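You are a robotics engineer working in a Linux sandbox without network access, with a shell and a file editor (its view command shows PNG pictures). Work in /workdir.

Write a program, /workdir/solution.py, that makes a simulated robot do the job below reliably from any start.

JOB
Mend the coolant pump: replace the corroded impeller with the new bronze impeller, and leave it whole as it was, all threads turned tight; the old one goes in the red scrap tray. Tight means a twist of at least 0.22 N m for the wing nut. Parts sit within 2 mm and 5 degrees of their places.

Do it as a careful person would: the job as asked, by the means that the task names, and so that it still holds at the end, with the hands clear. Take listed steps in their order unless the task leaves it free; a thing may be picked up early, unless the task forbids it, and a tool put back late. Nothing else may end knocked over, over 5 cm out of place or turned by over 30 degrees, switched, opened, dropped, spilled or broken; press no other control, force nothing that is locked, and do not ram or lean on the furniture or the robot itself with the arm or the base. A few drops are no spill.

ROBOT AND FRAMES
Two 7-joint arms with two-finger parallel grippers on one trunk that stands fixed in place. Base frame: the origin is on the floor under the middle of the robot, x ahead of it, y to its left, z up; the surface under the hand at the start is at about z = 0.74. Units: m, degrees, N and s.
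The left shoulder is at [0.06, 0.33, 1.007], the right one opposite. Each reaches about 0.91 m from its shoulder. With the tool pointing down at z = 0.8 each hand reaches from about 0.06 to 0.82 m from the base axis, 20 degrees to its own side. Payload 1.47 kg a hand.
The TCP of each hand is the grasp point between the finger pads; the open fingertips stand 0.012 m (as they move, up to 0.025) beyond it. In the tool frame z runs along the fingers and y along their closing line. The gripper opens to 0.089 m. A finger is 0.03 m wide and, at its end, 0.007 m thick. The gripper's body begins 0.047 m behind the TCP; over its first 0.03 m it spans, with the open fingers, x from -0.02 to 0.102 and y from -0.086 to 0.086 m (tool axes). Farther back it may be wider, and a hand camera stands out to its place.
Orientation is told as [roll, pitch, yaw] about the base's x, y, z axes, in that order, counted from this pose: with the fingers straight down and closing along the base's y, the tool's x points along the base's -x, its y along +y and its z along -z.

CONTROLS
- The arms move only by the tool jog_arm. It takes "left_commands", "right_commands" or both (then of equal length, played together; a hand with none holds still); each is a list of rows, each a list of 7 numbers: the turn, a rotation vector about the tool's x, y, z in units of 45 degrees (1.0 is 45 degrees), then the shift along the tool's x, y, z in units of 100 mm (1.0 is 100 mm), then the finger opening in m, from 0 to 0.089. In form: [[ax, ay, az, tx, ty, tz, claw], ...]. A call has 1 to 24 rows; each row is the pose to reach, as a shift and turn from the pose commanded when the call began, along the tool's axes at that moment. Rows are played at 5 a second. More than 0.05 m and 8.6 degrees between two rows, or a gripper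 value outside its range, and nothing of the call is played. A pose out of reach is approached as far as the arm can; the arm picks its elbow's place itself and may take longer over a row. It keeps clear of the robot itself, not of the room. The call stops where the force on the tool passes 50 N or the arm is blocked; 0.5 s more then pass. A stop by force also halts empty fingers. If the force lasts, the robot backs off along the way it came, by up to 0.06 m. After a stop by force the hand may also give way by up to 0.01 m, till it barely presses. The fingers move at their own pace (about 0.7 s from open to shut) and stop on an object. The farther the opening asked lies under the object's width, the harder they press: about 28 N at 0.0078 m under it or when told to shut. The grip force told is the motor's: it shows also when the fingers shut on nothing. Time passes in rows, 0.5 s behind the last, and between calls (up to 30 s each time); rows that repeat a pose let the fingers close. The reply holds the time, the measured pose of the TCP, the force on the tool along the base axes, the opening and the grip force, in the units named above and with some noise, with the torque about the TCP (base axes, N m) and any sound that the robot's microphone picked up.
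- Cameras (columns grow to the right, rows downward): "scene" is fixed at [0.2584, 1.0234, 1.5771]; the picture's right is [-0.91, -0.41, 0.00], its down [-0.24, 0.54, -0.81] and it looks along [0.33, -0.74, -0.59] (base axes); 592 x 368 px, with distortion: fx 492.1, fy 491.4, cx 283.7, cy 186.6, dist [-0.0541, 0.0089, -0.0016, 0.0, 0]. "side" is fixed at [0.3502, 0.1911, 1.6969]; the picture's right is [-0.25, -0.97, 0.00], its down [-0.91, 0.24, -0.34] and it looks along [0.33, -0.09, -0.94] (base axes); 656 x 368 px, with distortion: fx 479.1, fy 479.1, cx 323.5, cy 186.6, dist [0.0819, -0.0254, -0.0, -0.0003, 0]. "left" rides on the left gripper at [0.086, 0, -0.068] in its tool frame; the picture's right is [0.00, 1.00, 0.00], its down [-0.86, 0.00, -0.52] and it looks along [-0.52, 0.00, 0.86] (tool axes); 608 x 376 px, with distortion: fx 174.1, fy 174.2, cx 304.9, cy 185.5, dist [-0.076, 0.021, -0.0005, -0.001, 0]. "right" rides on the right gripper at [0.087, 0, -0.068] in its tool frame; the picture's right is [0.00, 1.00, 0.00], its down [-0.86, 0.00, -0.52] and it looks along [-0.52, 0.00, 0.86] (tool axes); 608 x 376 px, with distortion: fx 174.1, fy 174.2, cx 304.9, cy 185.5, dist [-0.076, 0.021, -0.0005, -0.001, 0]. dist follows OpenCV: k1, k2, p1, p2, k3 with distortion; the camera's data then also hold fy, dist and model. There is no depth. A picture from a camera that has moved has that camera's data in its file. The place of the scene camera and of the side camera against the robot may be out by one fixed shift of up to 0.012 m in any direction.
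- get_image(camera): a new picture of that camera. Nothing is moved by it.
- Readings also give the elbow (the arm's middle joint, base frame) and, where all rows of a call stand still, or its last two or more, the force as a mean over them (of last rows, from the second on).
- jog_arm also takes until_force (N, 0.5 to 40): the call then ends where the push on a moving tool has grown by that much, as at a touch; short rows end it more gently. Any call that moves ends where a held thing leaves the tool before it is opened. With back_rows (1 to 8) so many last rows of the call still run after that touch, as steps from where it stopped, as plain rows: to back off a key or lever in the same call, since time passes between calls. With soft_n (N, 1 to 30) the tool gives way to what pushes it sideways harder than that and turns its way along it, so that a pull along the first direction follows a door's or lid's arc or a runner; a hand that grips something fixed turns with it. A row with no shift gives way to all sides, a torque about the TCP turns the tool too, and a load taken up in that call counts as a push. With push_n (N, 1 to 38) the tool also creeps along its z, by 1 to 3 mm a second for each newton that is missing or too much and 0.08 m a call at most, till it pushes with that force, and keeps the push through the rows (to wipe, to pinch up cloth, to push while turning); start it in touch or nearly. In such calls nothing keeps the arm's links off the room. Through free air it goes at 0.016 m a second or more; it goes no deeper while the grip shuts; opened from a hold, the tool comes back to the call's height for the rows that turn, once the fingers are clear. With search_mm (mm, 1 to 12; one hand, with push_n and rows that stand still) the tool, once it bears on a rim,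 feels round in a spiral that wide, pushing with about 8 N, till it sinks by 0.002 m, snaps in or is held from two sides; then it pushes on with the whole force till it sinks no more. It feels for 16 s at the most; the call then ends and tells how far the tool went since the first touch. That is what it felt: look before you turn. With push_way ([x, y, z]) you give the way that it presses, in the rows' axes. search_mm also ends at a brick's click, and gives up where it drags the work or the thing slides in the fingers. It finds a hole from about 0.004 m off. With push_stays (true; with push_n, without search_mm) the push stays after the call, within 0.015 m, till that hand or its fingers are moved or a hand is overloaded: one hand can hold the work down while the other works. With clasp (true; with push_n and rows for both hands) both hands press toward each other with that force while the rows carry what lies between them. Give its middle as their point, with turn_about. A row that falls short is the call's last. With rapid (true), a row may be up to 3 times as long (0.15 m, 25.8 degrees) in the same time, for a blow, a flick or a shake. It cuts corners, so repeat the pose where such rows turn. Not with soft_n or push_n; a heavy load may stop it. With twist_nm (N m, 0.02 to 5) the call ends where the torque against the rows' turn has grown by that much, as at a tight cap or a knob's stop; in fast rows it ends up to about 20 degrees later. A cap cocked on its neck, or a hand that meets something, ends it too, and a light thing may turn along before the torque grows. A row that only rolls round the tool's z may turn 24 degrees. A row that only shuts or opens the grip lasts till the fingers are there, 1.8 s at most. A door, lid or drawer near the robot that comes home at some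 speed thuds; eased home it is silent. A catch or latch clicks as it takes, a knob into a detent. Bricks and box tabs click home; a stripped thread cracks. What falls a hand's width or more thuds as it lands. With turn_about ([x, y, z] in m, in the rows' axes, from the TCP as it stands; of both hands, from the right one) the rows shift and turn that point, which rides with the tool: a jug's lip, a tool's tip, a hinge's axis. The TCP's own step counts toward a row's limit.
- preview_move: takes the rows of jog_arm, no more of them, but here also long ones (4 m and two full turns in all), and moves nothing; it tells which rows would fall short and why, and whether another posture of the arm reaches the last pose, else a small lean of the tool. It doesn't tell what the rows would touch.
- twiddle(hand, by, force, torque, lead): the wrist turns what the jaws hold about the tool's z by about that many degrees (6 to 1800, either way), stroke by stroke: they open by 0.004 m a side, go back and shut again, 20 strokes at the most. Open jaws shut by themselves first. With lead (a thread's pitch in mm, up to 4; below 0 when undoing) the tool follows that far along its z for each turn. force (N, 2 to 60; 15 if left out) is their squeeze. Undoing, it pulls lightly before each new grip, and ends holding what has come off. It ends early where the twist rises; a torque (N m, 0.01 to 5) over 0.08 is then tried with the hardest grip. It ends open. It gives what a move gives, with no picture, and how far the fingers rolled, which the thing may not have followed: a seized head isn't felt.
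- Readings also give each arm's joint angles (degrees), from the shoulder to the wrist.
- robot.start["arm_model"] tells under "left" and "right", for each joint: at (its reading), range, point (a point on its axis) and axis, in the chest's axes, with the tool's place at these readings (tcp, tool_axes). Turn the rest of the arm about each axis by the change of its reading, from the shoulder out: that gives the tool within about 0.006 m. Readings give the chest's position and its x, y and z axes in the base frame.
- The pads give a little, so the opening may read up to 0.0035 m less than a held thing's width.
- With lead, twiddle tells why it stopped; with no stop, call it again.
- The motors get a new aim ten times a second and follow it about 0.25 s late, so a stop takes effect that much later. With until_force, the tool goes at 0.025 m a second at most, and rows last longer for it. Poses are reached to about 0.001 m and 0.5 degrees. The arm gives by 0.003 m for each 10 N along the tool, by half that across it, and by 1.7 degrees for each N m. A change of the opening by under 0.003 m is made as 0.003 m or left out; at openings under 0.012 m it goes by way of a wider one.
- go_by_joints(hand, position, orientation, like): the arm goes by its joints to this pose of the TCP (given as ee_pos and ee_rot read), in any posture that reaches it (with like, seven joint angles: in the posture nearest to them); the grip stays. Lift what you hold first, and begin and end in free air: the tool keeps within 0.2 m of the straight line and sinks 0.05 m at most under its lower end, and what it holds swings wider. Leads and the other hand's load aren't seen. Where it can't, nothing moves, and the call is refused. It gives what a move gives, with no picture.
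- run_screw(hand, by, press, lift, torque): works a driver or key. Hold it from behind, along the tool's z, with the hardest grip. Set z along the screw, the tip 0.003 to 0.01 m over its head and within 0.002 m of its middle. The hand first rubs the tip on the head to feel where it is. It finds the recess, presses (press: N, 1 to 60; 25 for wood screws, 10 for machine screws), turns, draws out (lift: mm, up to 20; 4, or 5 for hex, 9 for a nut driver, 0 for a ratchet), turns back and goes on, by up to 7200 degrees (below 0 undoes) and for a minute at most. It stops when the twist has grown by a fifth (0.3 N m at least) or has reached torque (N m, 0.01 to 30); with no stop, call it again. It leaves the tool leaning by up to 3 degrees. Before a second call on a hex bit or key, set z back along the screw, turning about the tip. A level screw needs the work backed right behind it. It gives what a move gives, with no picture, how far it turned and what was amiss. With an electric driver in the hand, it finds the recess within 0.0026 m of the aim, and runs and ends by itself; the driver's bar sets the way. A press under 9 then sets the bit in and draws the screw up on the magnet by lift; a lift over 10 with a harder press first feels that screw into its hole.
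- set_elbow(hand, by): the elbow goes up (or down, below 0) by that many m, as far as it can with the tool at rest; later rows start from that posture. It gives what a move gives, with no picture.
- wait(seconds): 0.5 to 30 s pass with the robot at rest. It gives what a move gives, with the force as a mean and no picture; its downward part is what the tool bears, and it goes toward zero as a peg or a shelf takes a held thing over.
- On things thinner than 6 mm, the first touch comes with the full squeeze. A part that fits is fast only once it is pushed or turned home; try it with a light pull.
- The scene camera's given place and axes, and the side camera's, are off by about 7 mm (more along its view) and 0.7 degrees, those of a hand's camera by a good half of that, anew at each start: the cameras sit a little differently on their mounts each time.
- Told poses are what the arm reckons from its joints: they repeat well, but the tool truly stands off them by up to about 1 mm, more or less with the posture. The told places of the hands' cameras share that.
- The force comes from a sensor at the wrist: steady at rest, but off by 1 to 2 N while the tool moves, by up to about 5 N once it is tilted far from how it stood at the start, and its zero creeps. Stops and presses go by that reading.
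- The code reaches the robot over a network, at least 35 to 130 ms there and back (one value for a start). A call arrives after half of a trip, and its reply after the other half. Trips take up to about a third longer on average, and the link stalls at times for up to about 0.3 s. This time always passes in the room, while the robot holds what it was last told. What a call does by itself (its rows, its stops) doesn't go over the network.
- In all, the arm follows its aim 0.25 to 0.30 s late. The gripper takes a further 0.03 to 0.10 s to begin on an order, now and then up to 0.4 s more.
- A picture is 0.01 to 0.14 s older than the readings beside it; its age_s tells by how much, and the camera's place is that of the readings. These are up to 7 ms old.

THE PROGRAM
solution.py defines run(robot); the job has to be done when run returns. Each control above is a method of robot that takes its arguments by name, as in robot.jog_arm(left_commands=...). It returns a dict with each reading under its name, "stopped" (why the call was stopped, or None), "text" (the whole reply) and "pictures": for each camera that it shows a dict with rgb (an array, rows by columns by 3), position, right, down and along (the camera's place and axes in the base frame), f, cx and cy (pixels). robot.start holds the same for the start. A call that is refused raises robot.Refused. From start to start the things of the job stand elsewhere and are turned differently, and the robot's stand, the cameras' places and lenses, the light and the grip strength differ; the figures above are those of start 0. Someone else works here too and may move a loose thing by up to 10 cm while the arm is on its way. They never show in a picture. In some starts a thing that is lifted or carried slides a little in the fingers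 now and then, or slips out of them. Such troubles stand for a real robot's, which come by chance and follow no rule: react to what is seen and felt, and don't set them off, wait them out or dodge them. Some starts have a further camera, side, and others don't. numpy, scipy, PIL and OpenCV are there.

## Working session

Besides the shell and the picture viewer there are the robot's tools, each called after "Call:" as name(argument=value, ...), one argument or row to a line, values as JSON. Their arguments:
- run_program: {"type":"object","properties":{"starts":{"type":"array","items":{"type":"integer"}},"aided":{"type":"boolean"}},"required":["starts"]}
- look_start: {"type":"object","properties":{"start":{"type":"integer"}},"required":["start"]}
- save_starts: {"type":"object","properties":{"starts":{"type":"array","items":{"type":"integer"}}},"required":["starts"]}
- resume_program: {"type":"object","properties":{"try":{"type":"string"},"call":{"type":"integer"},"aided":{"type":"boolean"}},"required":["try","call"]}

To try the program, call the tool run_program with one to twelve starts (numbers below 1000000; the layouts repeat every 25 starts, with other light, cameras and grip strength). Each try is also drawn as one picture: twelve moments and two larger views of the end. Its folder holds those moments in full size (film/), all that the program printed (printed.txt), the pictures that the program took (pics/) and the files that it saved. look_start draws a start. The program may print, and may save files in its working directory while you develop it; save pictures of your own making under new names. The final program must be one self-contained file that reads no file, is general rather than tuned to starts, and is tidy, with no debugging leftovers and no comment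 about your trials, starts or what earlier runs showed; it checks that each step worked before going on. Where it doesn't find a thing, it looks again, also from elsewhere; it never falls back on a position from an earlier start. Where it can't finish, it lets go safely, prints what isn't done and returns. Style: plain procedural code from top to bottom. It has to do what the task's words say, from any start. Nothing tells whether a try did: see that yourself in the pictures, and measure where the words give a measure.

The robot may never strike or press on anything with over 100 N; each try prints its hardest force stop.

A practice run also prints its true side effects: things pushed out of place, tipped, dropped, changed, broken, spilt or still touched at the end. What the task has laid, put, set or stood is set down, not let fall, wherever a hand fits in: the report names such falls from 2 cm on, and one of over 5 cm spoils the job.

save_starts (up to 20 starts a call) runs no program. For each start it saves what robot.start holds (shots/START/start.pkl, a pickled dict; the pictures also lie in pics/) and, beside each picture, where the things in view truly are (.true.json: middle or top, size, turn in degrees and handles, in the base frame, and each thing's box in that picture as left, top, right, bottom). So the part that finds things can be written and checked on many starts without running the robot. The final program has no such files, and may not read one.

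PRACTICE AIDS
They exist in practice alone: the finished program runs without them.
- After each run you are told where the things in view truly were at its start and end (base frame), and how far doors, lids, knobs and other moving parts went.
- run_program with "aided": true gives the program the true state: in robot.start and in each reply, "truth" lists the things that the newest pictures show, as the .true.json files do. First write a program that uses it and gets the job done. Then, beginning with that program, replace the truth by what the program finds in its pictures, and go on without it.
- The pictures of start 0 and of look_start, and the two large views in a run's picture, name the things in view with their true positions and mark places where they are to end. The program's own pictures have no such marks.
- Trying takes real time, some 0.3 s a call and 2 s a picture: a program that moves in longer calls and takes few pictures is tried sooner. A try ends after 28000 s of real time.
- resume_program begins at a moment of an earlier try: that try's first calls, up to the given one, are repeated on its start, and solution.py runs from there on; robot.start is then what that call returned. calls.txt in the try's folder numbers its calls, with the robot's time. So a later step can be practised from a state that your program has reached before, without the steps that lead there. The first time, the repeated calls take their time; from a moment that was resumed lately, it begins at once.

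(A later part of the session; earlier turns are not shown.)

```bash
cd /workdir/dev; cat p5_job.py; cat dbg.py inj.py e16.py mk.sh
```

```text
# ------------------------------------------------------------------------------------------------- nuts
# The fingers stand a little apart on both sides of the hub and push the wings round like a fork.

FORK, STROKE_RANGE = 0.021, (45.0, 305.0)
WING_LAG, PINCH_LAG = 30.0, 21.0        # how far the forked and the shut fingers turn before they meet the wings
OVERRUN = 12.0                          # how far a brisk stroke carries a nut on after the twist has stopped it
TIGHT = 0.4                             # the twist that a nut has to bear, well over the 0.22 N m asked for


def stud_pose(hand, nut, height):
    return mounted(pose_of(*nut["axis"], height, np.degrees(np.arctan2(nut["axis"][1], nut["axis"][0]))), pump[hand])


def fork_pose(hand, nut, yaw):
    pose = within_reach(hand, stud_pose(hand, nut, NUT_SEAT + 0.02) * [1, 1, 1, 0, 0, 0])
    pose[2:4] = pose[2] - 0.007 + 0.02 * np.sin(np.radians(tilt(pose))), yaw
    pose[:3] -= 0.008 * rotation(pose)[:, 2]
    return pose


def stroke_start(hand, nut, way):
    """The yaw along the wings from which the wrist can turn farthest that way, and the yaw where it must stop."""
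    first, last = sorted(bearing(hand, nut["pose"]) + SIDE[hand] * np.array(STROKE_RANGE), reverse=way < 0)
    start = nearest_angle(nut["pose"][3], first + 90 * way, 180)
    return start, last


def straddle(hand, nut, way):
    pose = fork_pose(hand, nut, stroke_start(hand, nut, way)[0])
    travel(hand, within_reach(hand, raised(pose, 0.032)), NUT["opening"])
    settle(hand)
    if not move(hand, pose, step=0.006, until_force=6) and aim[hand][2] > pose[2] + 0.003:
        raise Mishap("the fingers met something beside a wing nut")


def spin(hand, nut, angle, twist):
    """Turn a straddled nut (anticlockwise above 0), stroke by stroke, and let go. Tells whether the twist stopped it."""
    way, goal, free = int(np.sign(angle)), nut["pose"][3] + angle, True
    while free and way * (goal - nut["pose"][3]) > 3:
        start, limit = stroke_start(hand, nut, way)
        by = way * min(way * (goal - nut["pose"][3]), way * (limit - start) - WING_LAG, 180)
        begin, end = fork_pose(hand, nut, start), fork_pose(hand, nut, start + by + way * WING_LAG)
        steps = [(aim[hand], NUT["opening"])] + line(aim[hand], begin, NUT["opening"], 0.04, 23.0)
        steps += [(begin, FORK)] + line(begin, end, FORK, 0.04, 23.0)
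        free = follow(hand, steps, rapid=True, twist_nm=twist)
        turned = way * (aim[hand][3] - start) - WING_LAG + (0 if free else OVERRUN)
        nut["pose"][3] += way * np.clip(turned, 0, 180) * (grip[hand] == FORK)
    move(hand, aim[hand] - [0, 0, 0, way * 15, 0, 0])
    set_fingers(hand, NUT["opening"])
    return not free


def read_nut(views, hand, nut):
    """Where a nut sits on its stud and how its wings stand. Tells whether it is there at all."""
    cover = [(COVER, raised(pump[hand], COVER_SEAT))]
    tries = [scan(views, NUT, stud_pose(hand, nut, NUT_SEAT + rise), 0, np.arange(0, 180, 5), cover)
             for rise in (0, THREAD / 2, THREAD)]
    pose, agreement = max((fit(views, NUT, pose, [0.0004, 0.0004, 0.002, 5, 0.3, 0.3], cover, NARROW) for pose in tries),
                          key=lambda result: result[1])
    nut["pose"] = pose_of(*stud_pose(hand, nut, 0)[:2], *pose[2:4])
    return agreement > 0.4


def remove_nut(number):
    nut = parts[number]
    if not nut["loose"]:
        hand = use(state["main"])
        if nut["doubtful"] and not read_nut(look_round(hand, nut), hand, nut):
            nut["fallen"] = hand
            raise Mishap("a wing nut is not on its stud")
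        left = (seat_of(hand, nut)[2] - nut["pose"][2]) / THREAD if nut["doubtful"] else 1
        half_turns = np.clip(round(left * HALF_TURNS), 1, HALF_TURNS) + 1
        nut["doubtful"] = True
        straddle(hand, nut, 1)
        lined_up = (bearing(hand, nut["pose"]) + SIDE[hand] * 40 - nut["pose"][3]) % 180
        if spin(hand, nut, 180 * (half_turns - (lined_up > 120)) + lined_up, 1.2):
            raise Mishap("a wing nut turns too hard")
        nut["pose"][2] = seat_of(hand, nut)[2]
    park(number)


def park(name):
    part = parts[name]
    hand, spot = pick_up(part, free_spot(part, state["main"]), 10)
    travel(hand, tool_for(part, raised(spot, HOVER)), part=part)
    check_grip(hand, part)
    set_down(hand, part, spot)


def put_on_stud(hand, nut, seat):
    """Lower the held nut over its stud, and feel from two sides that the stud is in its bore before letting go."""
    travel(hand, tool_for(nut, raised(seat, NUT["entry"] + 0.008)), part=nut)
    settle(hand)
    lower(hand, NUT["entry"] + 0.012)
    middle, along, stops = raised(aim[hand], 0.001), pose_of(*rotation(aim[hand])[:2, 0], 0), []
    for way in (1, -1):
        move(hand, middle)
        free = move(hand, middle + way * 0.0045 * along, step=0.001, until_force=3)
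        confirm_hold(hand, nut)
        if free:
            raise Mishap("a wing nut does not go over its stud")
        stops.append(aim[hand])
    move(hand, np.mean(stops, 0))
    lower(hand, 0.003)
    release(hand, nut)
    nut["pose"], nut["loose"] = pose_of(*seat[:3], nut["pose"][3]), False


def refit_nut(number):
    """Spin a nut down to just above the cover, which would tip if one nut bore on it alone."""
    nut = parts[number]
    if not nut["loose"]:
        remove_nut(number)
    hand, seat = pick_up(nut, stud_pose(state["main"], nut, NUT["seat"]), 10)
    seat[:3] = seat_of(hand, nut)[:3]
    put_on_stud(hand, nut, seat)
    hand, top = use(state["main"]), nut["pose"][3]
    straddle(hand, nut, -1)
    spin(hand, nut, 55 - 180 * HALF_TURNS, 0.3)
    if top - nut["pose"][3] < 180 * (HALF_TURNS - 2):
        raise Mishap("a wing nut binds on its thread")
    nut["pose"][2], nut["doubtful"] = pump[hand][2] + NUT_SEAT, False


def make_snug(number):
    nut = parts[number]
    if nut["doubtful"]:
        refit_nut(number)
    hand = use(state["main"])
    straddle(hand, nut, -1)
    nut["snug"] = spin(hand, nut, -180 * 4, 0.1)
    if not nut["snug"]:
        nut["doubtful"] = True
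        raise Mishap("a wing nut does not take its thread")


def tighten(number):
    """Shut the fingers on a nut, so that its twist can be felt, and turn on in small steps until it is tight."""
    hand, nut = use(state["main"]), parts[number]
    if not nut["snug"]:
        make_snug(number)
    straddle(hand, nut, -1)
    start, limit = stroke_start(hand, nut, -1)
    zero = reading(hand, "ft_torque")[2]
    set_fingers(hand, 0.0)
    gripped, twist = holds(hand, nut), 0.0
    while gripped and twist < TIGHT and aim[hand][3] > max(limit - 10, start - 110):
        move(hand, fork_pose(hand, nut, min(aim[hand][3] - 4, start - 12)), hold=1)
        twist = reading(hand, "ft_torque")[2] - zero
    nut["pose"][3] += (aim[hand][3] + PINCH_LAG - start) * gripped
    set_fingers(hand, NUT["opening"])
    if not gripped:
        read_nut(look_round(hand, nut), hand, nut)
        raise Mishap("the grip missed a wing nut")
    if twist < TIGHT:
        nut["snug"] = False
        raise Mishap("a wing nut is not tight yet")


# -------------------------------------------------------------------------------------------------- job


def first_sight(views, shape, hand_for):
    """A rough place for a thing, from the views or else from lookouts over the bench."""
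    for view in views:
        for place in blobs(view, shape)[:1]:
            yield place
    for place in ((0.5, 0.1), (0.5, -0.1), (0.5, 0.3), (0.5, -0.3)):
        hand = use(hand_for(place))
        move(hand, stance(hand, place, state["table"] + 0.28, 30), turn=22, hold=1)
        yield from blobs(look(hand), shape)[:2]


def hand_on_side(place):
    return "left" if place[1] > 0 else "right"


def find_pump(views):
    for place in first_sight(views, CLOSED_PUMP, hand_on_side):
        hand = use(hand_on_side(place))
        move(hand, stance(hand, place - [0.03, 0], state["table"] + 0.2, 30), 0.06, turn=22, hold=1)
        view = look(hand)
        for spot in blobs(view, CLOSED_PUMP, np.linalg.norm(GRID - place, axis=-1) < 0.1):
            pose = scan([view], CLOSED_PUMP, pose_of(*spot, state["table"]), 0.036, np.arange(-180, 180, 3))
            pose, agreement = fit([view], CLOSED_PUMP, pose, [0.01, 0.01, 0.008, 3, 0.3, 0.3], reaches=WIDE)
            if agreement > 0.55:
                return pose
    raise Trouble("the pump is nowhere to be seen")


def survey_pump(hand, pose):
    """Measure the pump and the mount of the hand's camera from four sides, and the height by touch."""
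    use(hand)
    move(hand, stance(hand, pose, max(aim[hand][2], pose[2] + 0.16), 300), 0.06, turn=22)
    views = []
    for roll in (300, 210, 120, 30):
        move(hand, stance(hand, pose, pose[2] + TUBE_TOP + 0.022, roll), turn=22, hold=2)
        views.append(look(hand))
    mount[hand] = np.zeros(6)
    pose, _ = fit(views, CLOSED_PUMP, pose, [0.01, 0.01, 0.008, 3, 0.15, 0.15], reaches=(8, *WIDE), calibrate=hand)
    start = stance(hand, pose, pose[2] + TUBE_TOP + 0.012, 30)
    move(hand, start, 0.03)
    if not lower(hand, 0.026):
        raise Trouble("the pump is not where the camera shows it")
    pose[2] = aim[hand][2] - TUBE_TOP - 0.012 * np.sin(np.radians(tilt(start)))
    move(hand, raised(start, 0.01))
    pose, agreement = fit(views, CLOSED_PUMP, pose, [0.003, 0.003, 0.0002, 1, 0.1, 0.1], reaches=WIDE, calibrate=hand)
    if agreement < 0.55:
        raise Trouble("the pump does not look as expected")
    pump[hand], state["table"] = pose * [1, 1, 1, 1, 0, 0], pose[2]
    return views


def survey():
    views = [view_from(camera, state["reply"]["pictures"][camera])
             for camera in ("left", "right", "side", "scene") if camera in state["reply"]["pictures"]]
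    pose = find_pump(views)
    main = state["main"] = hand_on_side(pose)
    survey_pump("left" if main == "right" else "right", pose)
    close_views = survey_pump(main, pose)
    state["bare"] = np.any([paint_map(view, 0)["bench"] for view in views + close_views], 0) & (GRID[..., 0] > 0.33)
    state["bare"] = share(state["bare"], 0, 0.009) > 0.7
    for number, stud in enumerate(STUDS):
        nut = parts[number] = dict(shape=NUT, axis=stud, loose=False)
        nut["doubtful"] = not read_nut(close_views, main, nut)
    parts["cover"] = dict(shape=COVER, axis=(0, 0), pose=raised(pump[main], COVER_SEAT), loose=False)
    parts["old"] = dict(shape=OLD_IMPELLER, axis=(0, 0), pose=raised(pump[main], IMPELLER_SEAT), loose=False)
    for name, shape in (("tray", TRAY), ("new", NEW_IMPELLER)):
        away = np.linalg.norm(GRID - pose[:2], axis=-1) > 0.1
        places = [place for view in views + close_views for place in blobs(view, shape, away)[:1]]
        place = min(places, key=lambda a: sum(apart(a, b) for b in places)) if places else pose[:2] - [0.15, 0]
        part = parts[name] = dict(shape=shape, axis=(0, 0), pose=pose_of(*place, state["table"]), loose=True)
        for view in close_views + views[:2]:
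            found = recognise(view, part, 0.06)
            if found is not None:
                part["pose"] = at_height(found, state["table"])
                break


def scrap_old_impeller():
    old, tray = parts["old"], parts["tray"]
    if tray.pop("lost", False):
        locate(use(hand_on_side(tray["pose"])), tray)
    hand, target = pick_up(old, raised(tray["pose"], TRAY_FLOOR), 10)
    for _ in range(5):
        target[:3] = *tray["pose"][:2], state["table"] + TRAY_FLOOR
        travel(hand, within_reach(hand, tool_for(old, raised(target, TRAY_RIM + 0.012))), part=old)
        view = check_grip(hand, old)
        found = recognise(view, tray, 0.16, [(OLD_IMPELLER, mounted(old["in_hand"], view["hand"]))])
        if found is None:
            tray["lost"] = True
            raise Mishap("the tray is out of sight")
        tray["pose"] = found
        if apart(found, target) < 0.012:
            break
    else:
        raise Mishap("the tray does not stay in one place")
    target[:2] = tray["pose"][:2]
    set_down(hand, old, target)
    locate(hand, tray)
    if apart(tray["pose"], old["pose"]) > 0.015:
        locate(hand, old)
    if apart(tray["pose"], old["pose"]) > 0.04:
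        raise Mishap("the corroded impeller is not in the tray")


def fit_into_pump(name, period):
    part = parts[name]
    hand, planned = pick_up(part, seat_of(state["main"], part), period)
    seat = seat_of(hand, part)
    seat[3] = nearest_angle(seat[3], planned[3], period)
    push_home(hand, part, seat)
    release(hand, part)
    settle(hand)
    pose, agreement = fit([look(hand)], part["shape"], seat, [0.002, 0.002, 0.002, 3, 3, 3])
    if agreement < 0.45 or np.linalg.norm(pose[:3] - seat[:3]) > 0.002 or tilt(pose) > 2:
        part["fallen"] = hand
        raise Mishap(f"the {part['shape']['name']} does not sit right")
    part["pose"], part["loose"] = seat, False


def run(robot):
    state.update(robot=robot, reply=robot.start, table=0.74, held=None, stopped=set(SIDE))
    for hand in SIDE:
        aim[hand], grip[hand] = measured(hand), 0.089
    nuts = range(len(STUDS))
    to_do = [("find the pump", survey),
             *[("take the wing nuts off", remove_nut, number) for number in nuts],
             ("lift the cover off", park, "cover"),
             ("put the corroded impeller in the scrap tray", scrap_old_impeller),
             ("fit the bronze impeller", fit_into_pump, "new", 60),
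             ("put the cover back", fit_into_pump, "cover", 360),
             *[("screw the wing nuts on", refit_nut, number) for number in nuts],
             *[("tighten the wing nuts", make_snug, number) for number in nuts],
             *[("tighten the wing nuts", tighten, number) for number in [*nuts, *nuts]]]
    try:
        while to_do:
            persist(*to_do[0][1:])
            to_do.pop(0)
        print("The pump is mended.")
    except Trouble as trouble:
        print(f"Stopped because {trouble}. Not done:", "; ".join(dict.fromkeys(step[0] for step in to_do)))
    for _ in range(3):
        try:
            recover()
            for hand in SIDE:
                rest(hand)
            break
        except (Mishap, robot.Refused) as mishap:
            print(mishap)

import pickle, traceback, time as _time
np.set_printoptions(precision=4, suppress=True, linewidth=200)
def mm(p): return 'None' if p is None else '[%.1f %.1f %.1f|%.1f %.1f %.1f]' % (*(np.array(p[:3]) * 1000), *p[3:6])
_log = open('log.txt', 'w')
def L(*a):
    _log.write('%6.1f #%d ' % (state['reply']['t'], _calls[0]) + ' '.join(str(x) for x in a) + '\n'); _log.flush()
_calls = [0]; _n = [0]
class _Robot:
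    def __init__(s, r): s.r = r
    def __getattr__(s, k):
        f = getattr(s.r, k)
        if k in ('start', 'Refused'): return f
        def g(**kw):
            r = f(**kw); _calls[0] += 1
            if r.get('truth'): state['truth'] = r['truth']
            ex = [l[:130] for l in r.get('text', '').split('\n') if l and not l.startswith(('t:', 'left_', 'right_', 'chest', 'left joints allow', 'right joints allow')) and 'changed by as much' not in l]
            if ex and k != 'get_image': L('   !!', k, ex)
            return r
        return g
def show(hand, tag=''):
    r = state['reply']; q = measured(hand)
    L(tag, hand[0], mm(q), 'F', r[hand+'_force'], 'T', r[hand+'_ft_torque'], 'o', r[hand+'_opening'], r[hand+'_gripper_force'])
_look = look
def look(camera):
    v = _look(camera)
    pickle.dump(({k: x for k, x in v.items() if k != 'image'}, dict(mount), state.get('truth'), {k: dict(p, shape=p['shape']['name']) for k, p in parts.items()}, dict(pump), state['table']), open('im_%03d.pkl' % _n[0], 'wb'))
    L('   look', _n[0], camera); _n[0] += 1
    return v
def tr(name, near=None):
    T = [t for t in state.get('truth', []) if t['name'] == name]
    if near is not None: T = sorted(T, key=lambda t: apart(t['centre'], near))[:1]
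    return [(t['centre'], t['yaw'], t['tilt']) for t in T]
def _trp(part):
    n = part['shape']['name']; return tr({'cover': 'pump cover', 'scrap tray': 'red scrap tray'}.get(n, n), part.get('pose') if not state.get('held') or state['held'][1] is not part else aim[state['held'][0]]) or ''
def _wrap(name, after, before=None):
    if name not in globals(): return
    f = globals()[name]
    def g(*a, **k):
        b = before(*a, **k) if before else None
        r = f(*a, **k); after(r, b, *a, **k); return r
    globals()[name] = g
_wrap('fit', lambda r, b, views, shape, pose, *a, **k: L('     fit', shape.get('name', 'pump'), mm(r[0]), 'd', np.round((r[0] - pose)[:3] * 1000, 1), 'q %.2f' % r[1], mount[k['calibrate']] if k.get('calibrate') else ''))
_wrap('plan_grip', lambda r, b, part, *a: L('  plan', part['shape']['name'], mm(part['pose']), r and (r[0], mm(r[1]), mm(r[2])), 'cpu %.1f' % (_time.process_time() - b)), lambda *a: _time.process_time())
_wrap('lower', lambda r, b, hand, *a, **k: show(hand, '  lower %s sank %.1f' % (r, (b - aim[hand][2]) * 1000)), lambda hand, *a, **k: aim[hand][2])
_wrap('set_fingers', lambda r, b, hand, o: show(hand, '  fingers %.3f' % o))
_wrap('check_grip', lambda r, b, hand, part, *a: L('  grip', mm(b), '->', mm(part['in_hand']), _trp(part)), lambda hand, part, *a: part['in_hand'].copy())
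_wrap('release', lambda r, b, hand, part: L('  released', part['shape']['name'], mm(part['pose']), _trp(part)))
_wrap('spin', lambda r, b, hand, nut, angle, *a, **k: (L('  spin', round(angle), a, '->', r, 'turned %.0f' % (nut['pose'][3] - b), 'wing %.0f' % ((nut['pose'][3] + 90) % 180 - 90), _trp(nut)), show(hand, '     ')), lambda hand, nut, *a, **k: nut['pose'][3])
_wrap('recover', lambda r, b: None, lambda: L('RECOVER', traceback.format_exc().strip().split('\n')[-1], [(t['name'], t['centre'], t['tilt']) for t in state.get('truth', []) if 'centre' in t and t['name'] != 'leaflet']))
def _save(tag):
    pickle.dump(dict(parts={k: dict(p, shape=p['shape']['name']) for k, p in parts.items()}, pump=dict(pump), mount=dict(mount), aim=dict(aim), grip=dict(grip), calls=_calls[0],
        state={k: v for k, v in state.items() if k not in ('robot', 'reply', 'held', 'truth')}), open('st_%d.pkl' % _calls[0], 'wb'))
_wrap('persist', lambda *a: None, lambda step, *a: (L('STEP', step.__name__), _save(step.__name__)))
def restore(robot, path):
    d = pickle.load(open(path, 'rb')) if isinstance(path, str) else pickle.loads(path)
    shapes = {s['name']: s for s in (NUT, COVER, OLD_IMPELLER, NEW_IMPELLER, TRAY)}
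    parts.update({k: dict(p, shape=shapes[p['shape']]) for k, p in d['parts'].items()}); pump.update(d['pump']); mount.update(d['mount']); aim.update(d['aim']); grip.update(d['grip'])
    state.update(d['state'], robot=_Robot(robot), reply=robot.start, held=None); _calls[0] = d['calls']
if 'run' in globals():
    _run = run
    def run(robot):
        state['truth'] = robot.start.get('truth') or []
        _run(_Robot(robot))
_wrap('find_fallen', lambda r, b, hand, part: L('  FOUND', part['shape']['name'], mm(part['pose']), part['loose'], _trp(part)))
_wrap('locate', lambda r, b, hand, part: L('  located', part['shape']['name'], r, mm(part['pose']), _trp(part)))
_rng = np.random.default_rng(int(_time.time() * 1000) % 100000)
_armed = [None]
_follow = follow
def follow(hand, way, **o):
    if state['held'] and state['held'][0] == hand and _armed[0] is not None and grip[hand] == 0 and way[-1][1] == 0:
        d = np.cumsum([np.linalg.norm(b[0][:3] - a[0][:3]) for a, b in zip([(aim[hand], 0)] + way, way)])
        if d[-1] > _armed[0]:
            k = int(np.argmax(d > _armed[0])); _armed[0] = None; part = state['held'][1]
            w = way[:k] + [(p, part['shape']['width'] + 0.008) for p, _ in (way + way[-1:] * 2)[k:k + 2]]
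            o.pop('until_force', None)
            _follow(hand, w, **o); _follow(hand, [(aim[hand], 0.0)] * 3)
            L('DROP', part['shape']['name'], 'at', mm(mounted(part['in_hand'], way[k][0])), '->', _trp(part), 'pump', mm(pump[hand]))
            return False
        _armed[0] -= d[-1]
    return _follow(hand, way, **o)
def arm_drop():
    _armed[0] = _rng.choice([_rng.uniform(0.012, 0.03), _rng.uniform(0.03, 0.25)])
def shuttle(k):
    nut = parts[k]
    if not nut['loose']:
        park(k)
    else:
        hand, seat = pick_up(nut, stud_pose(state["main"], nut, NUT["seat"]), 10)
        seat[:3] = seat_of(hand, nut)[:3]
        put_on_stud(hand, nut, seat)
        L('ONSTUD', _trp(nut))
def run(robot):
    state['truth'] = robot.start.get('truth') or []
    state.update(robot=_Robot(robot), reply=robot.start, table=0.74, held=None, stopped=set(SIDE))
    for hand in SIDE:
        aim[hand], grip[hand] = measured(hand), 0.089
    survey()
    for k in _rng.permutation(3)[:2]:
        k = int(k)
        try:
            persist(remove_nut, k)
            for n in range(12):
                if state['reply']['t'] > 800: return
                if n: arm_drop()
                persist(shuttle, k); _armed[0] = None
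        except Trouble as e:
            L('TROUBLE', e); _armed[0] = None; parts[k]['fallen'] = False; recover()
#!/bin/bash
cd /workdir/dev; cat p1_head.py p2_shapes.py p3_vision.py p4_handling.py p5_job.py dbg.py "$@" > ../solution.py; python3 -m py_compile ../solution.py; date
```

```bash
cd /workdir/runs; for s in 12 14; do echo == $s; grep -v "fit \|look " 022_start$s/log.txt | sed -n '1,400p' | grep -n -A14 -B14 "does not go over" | cut -c1-230 | head -70; done
```

```text
== 12
== 14
```

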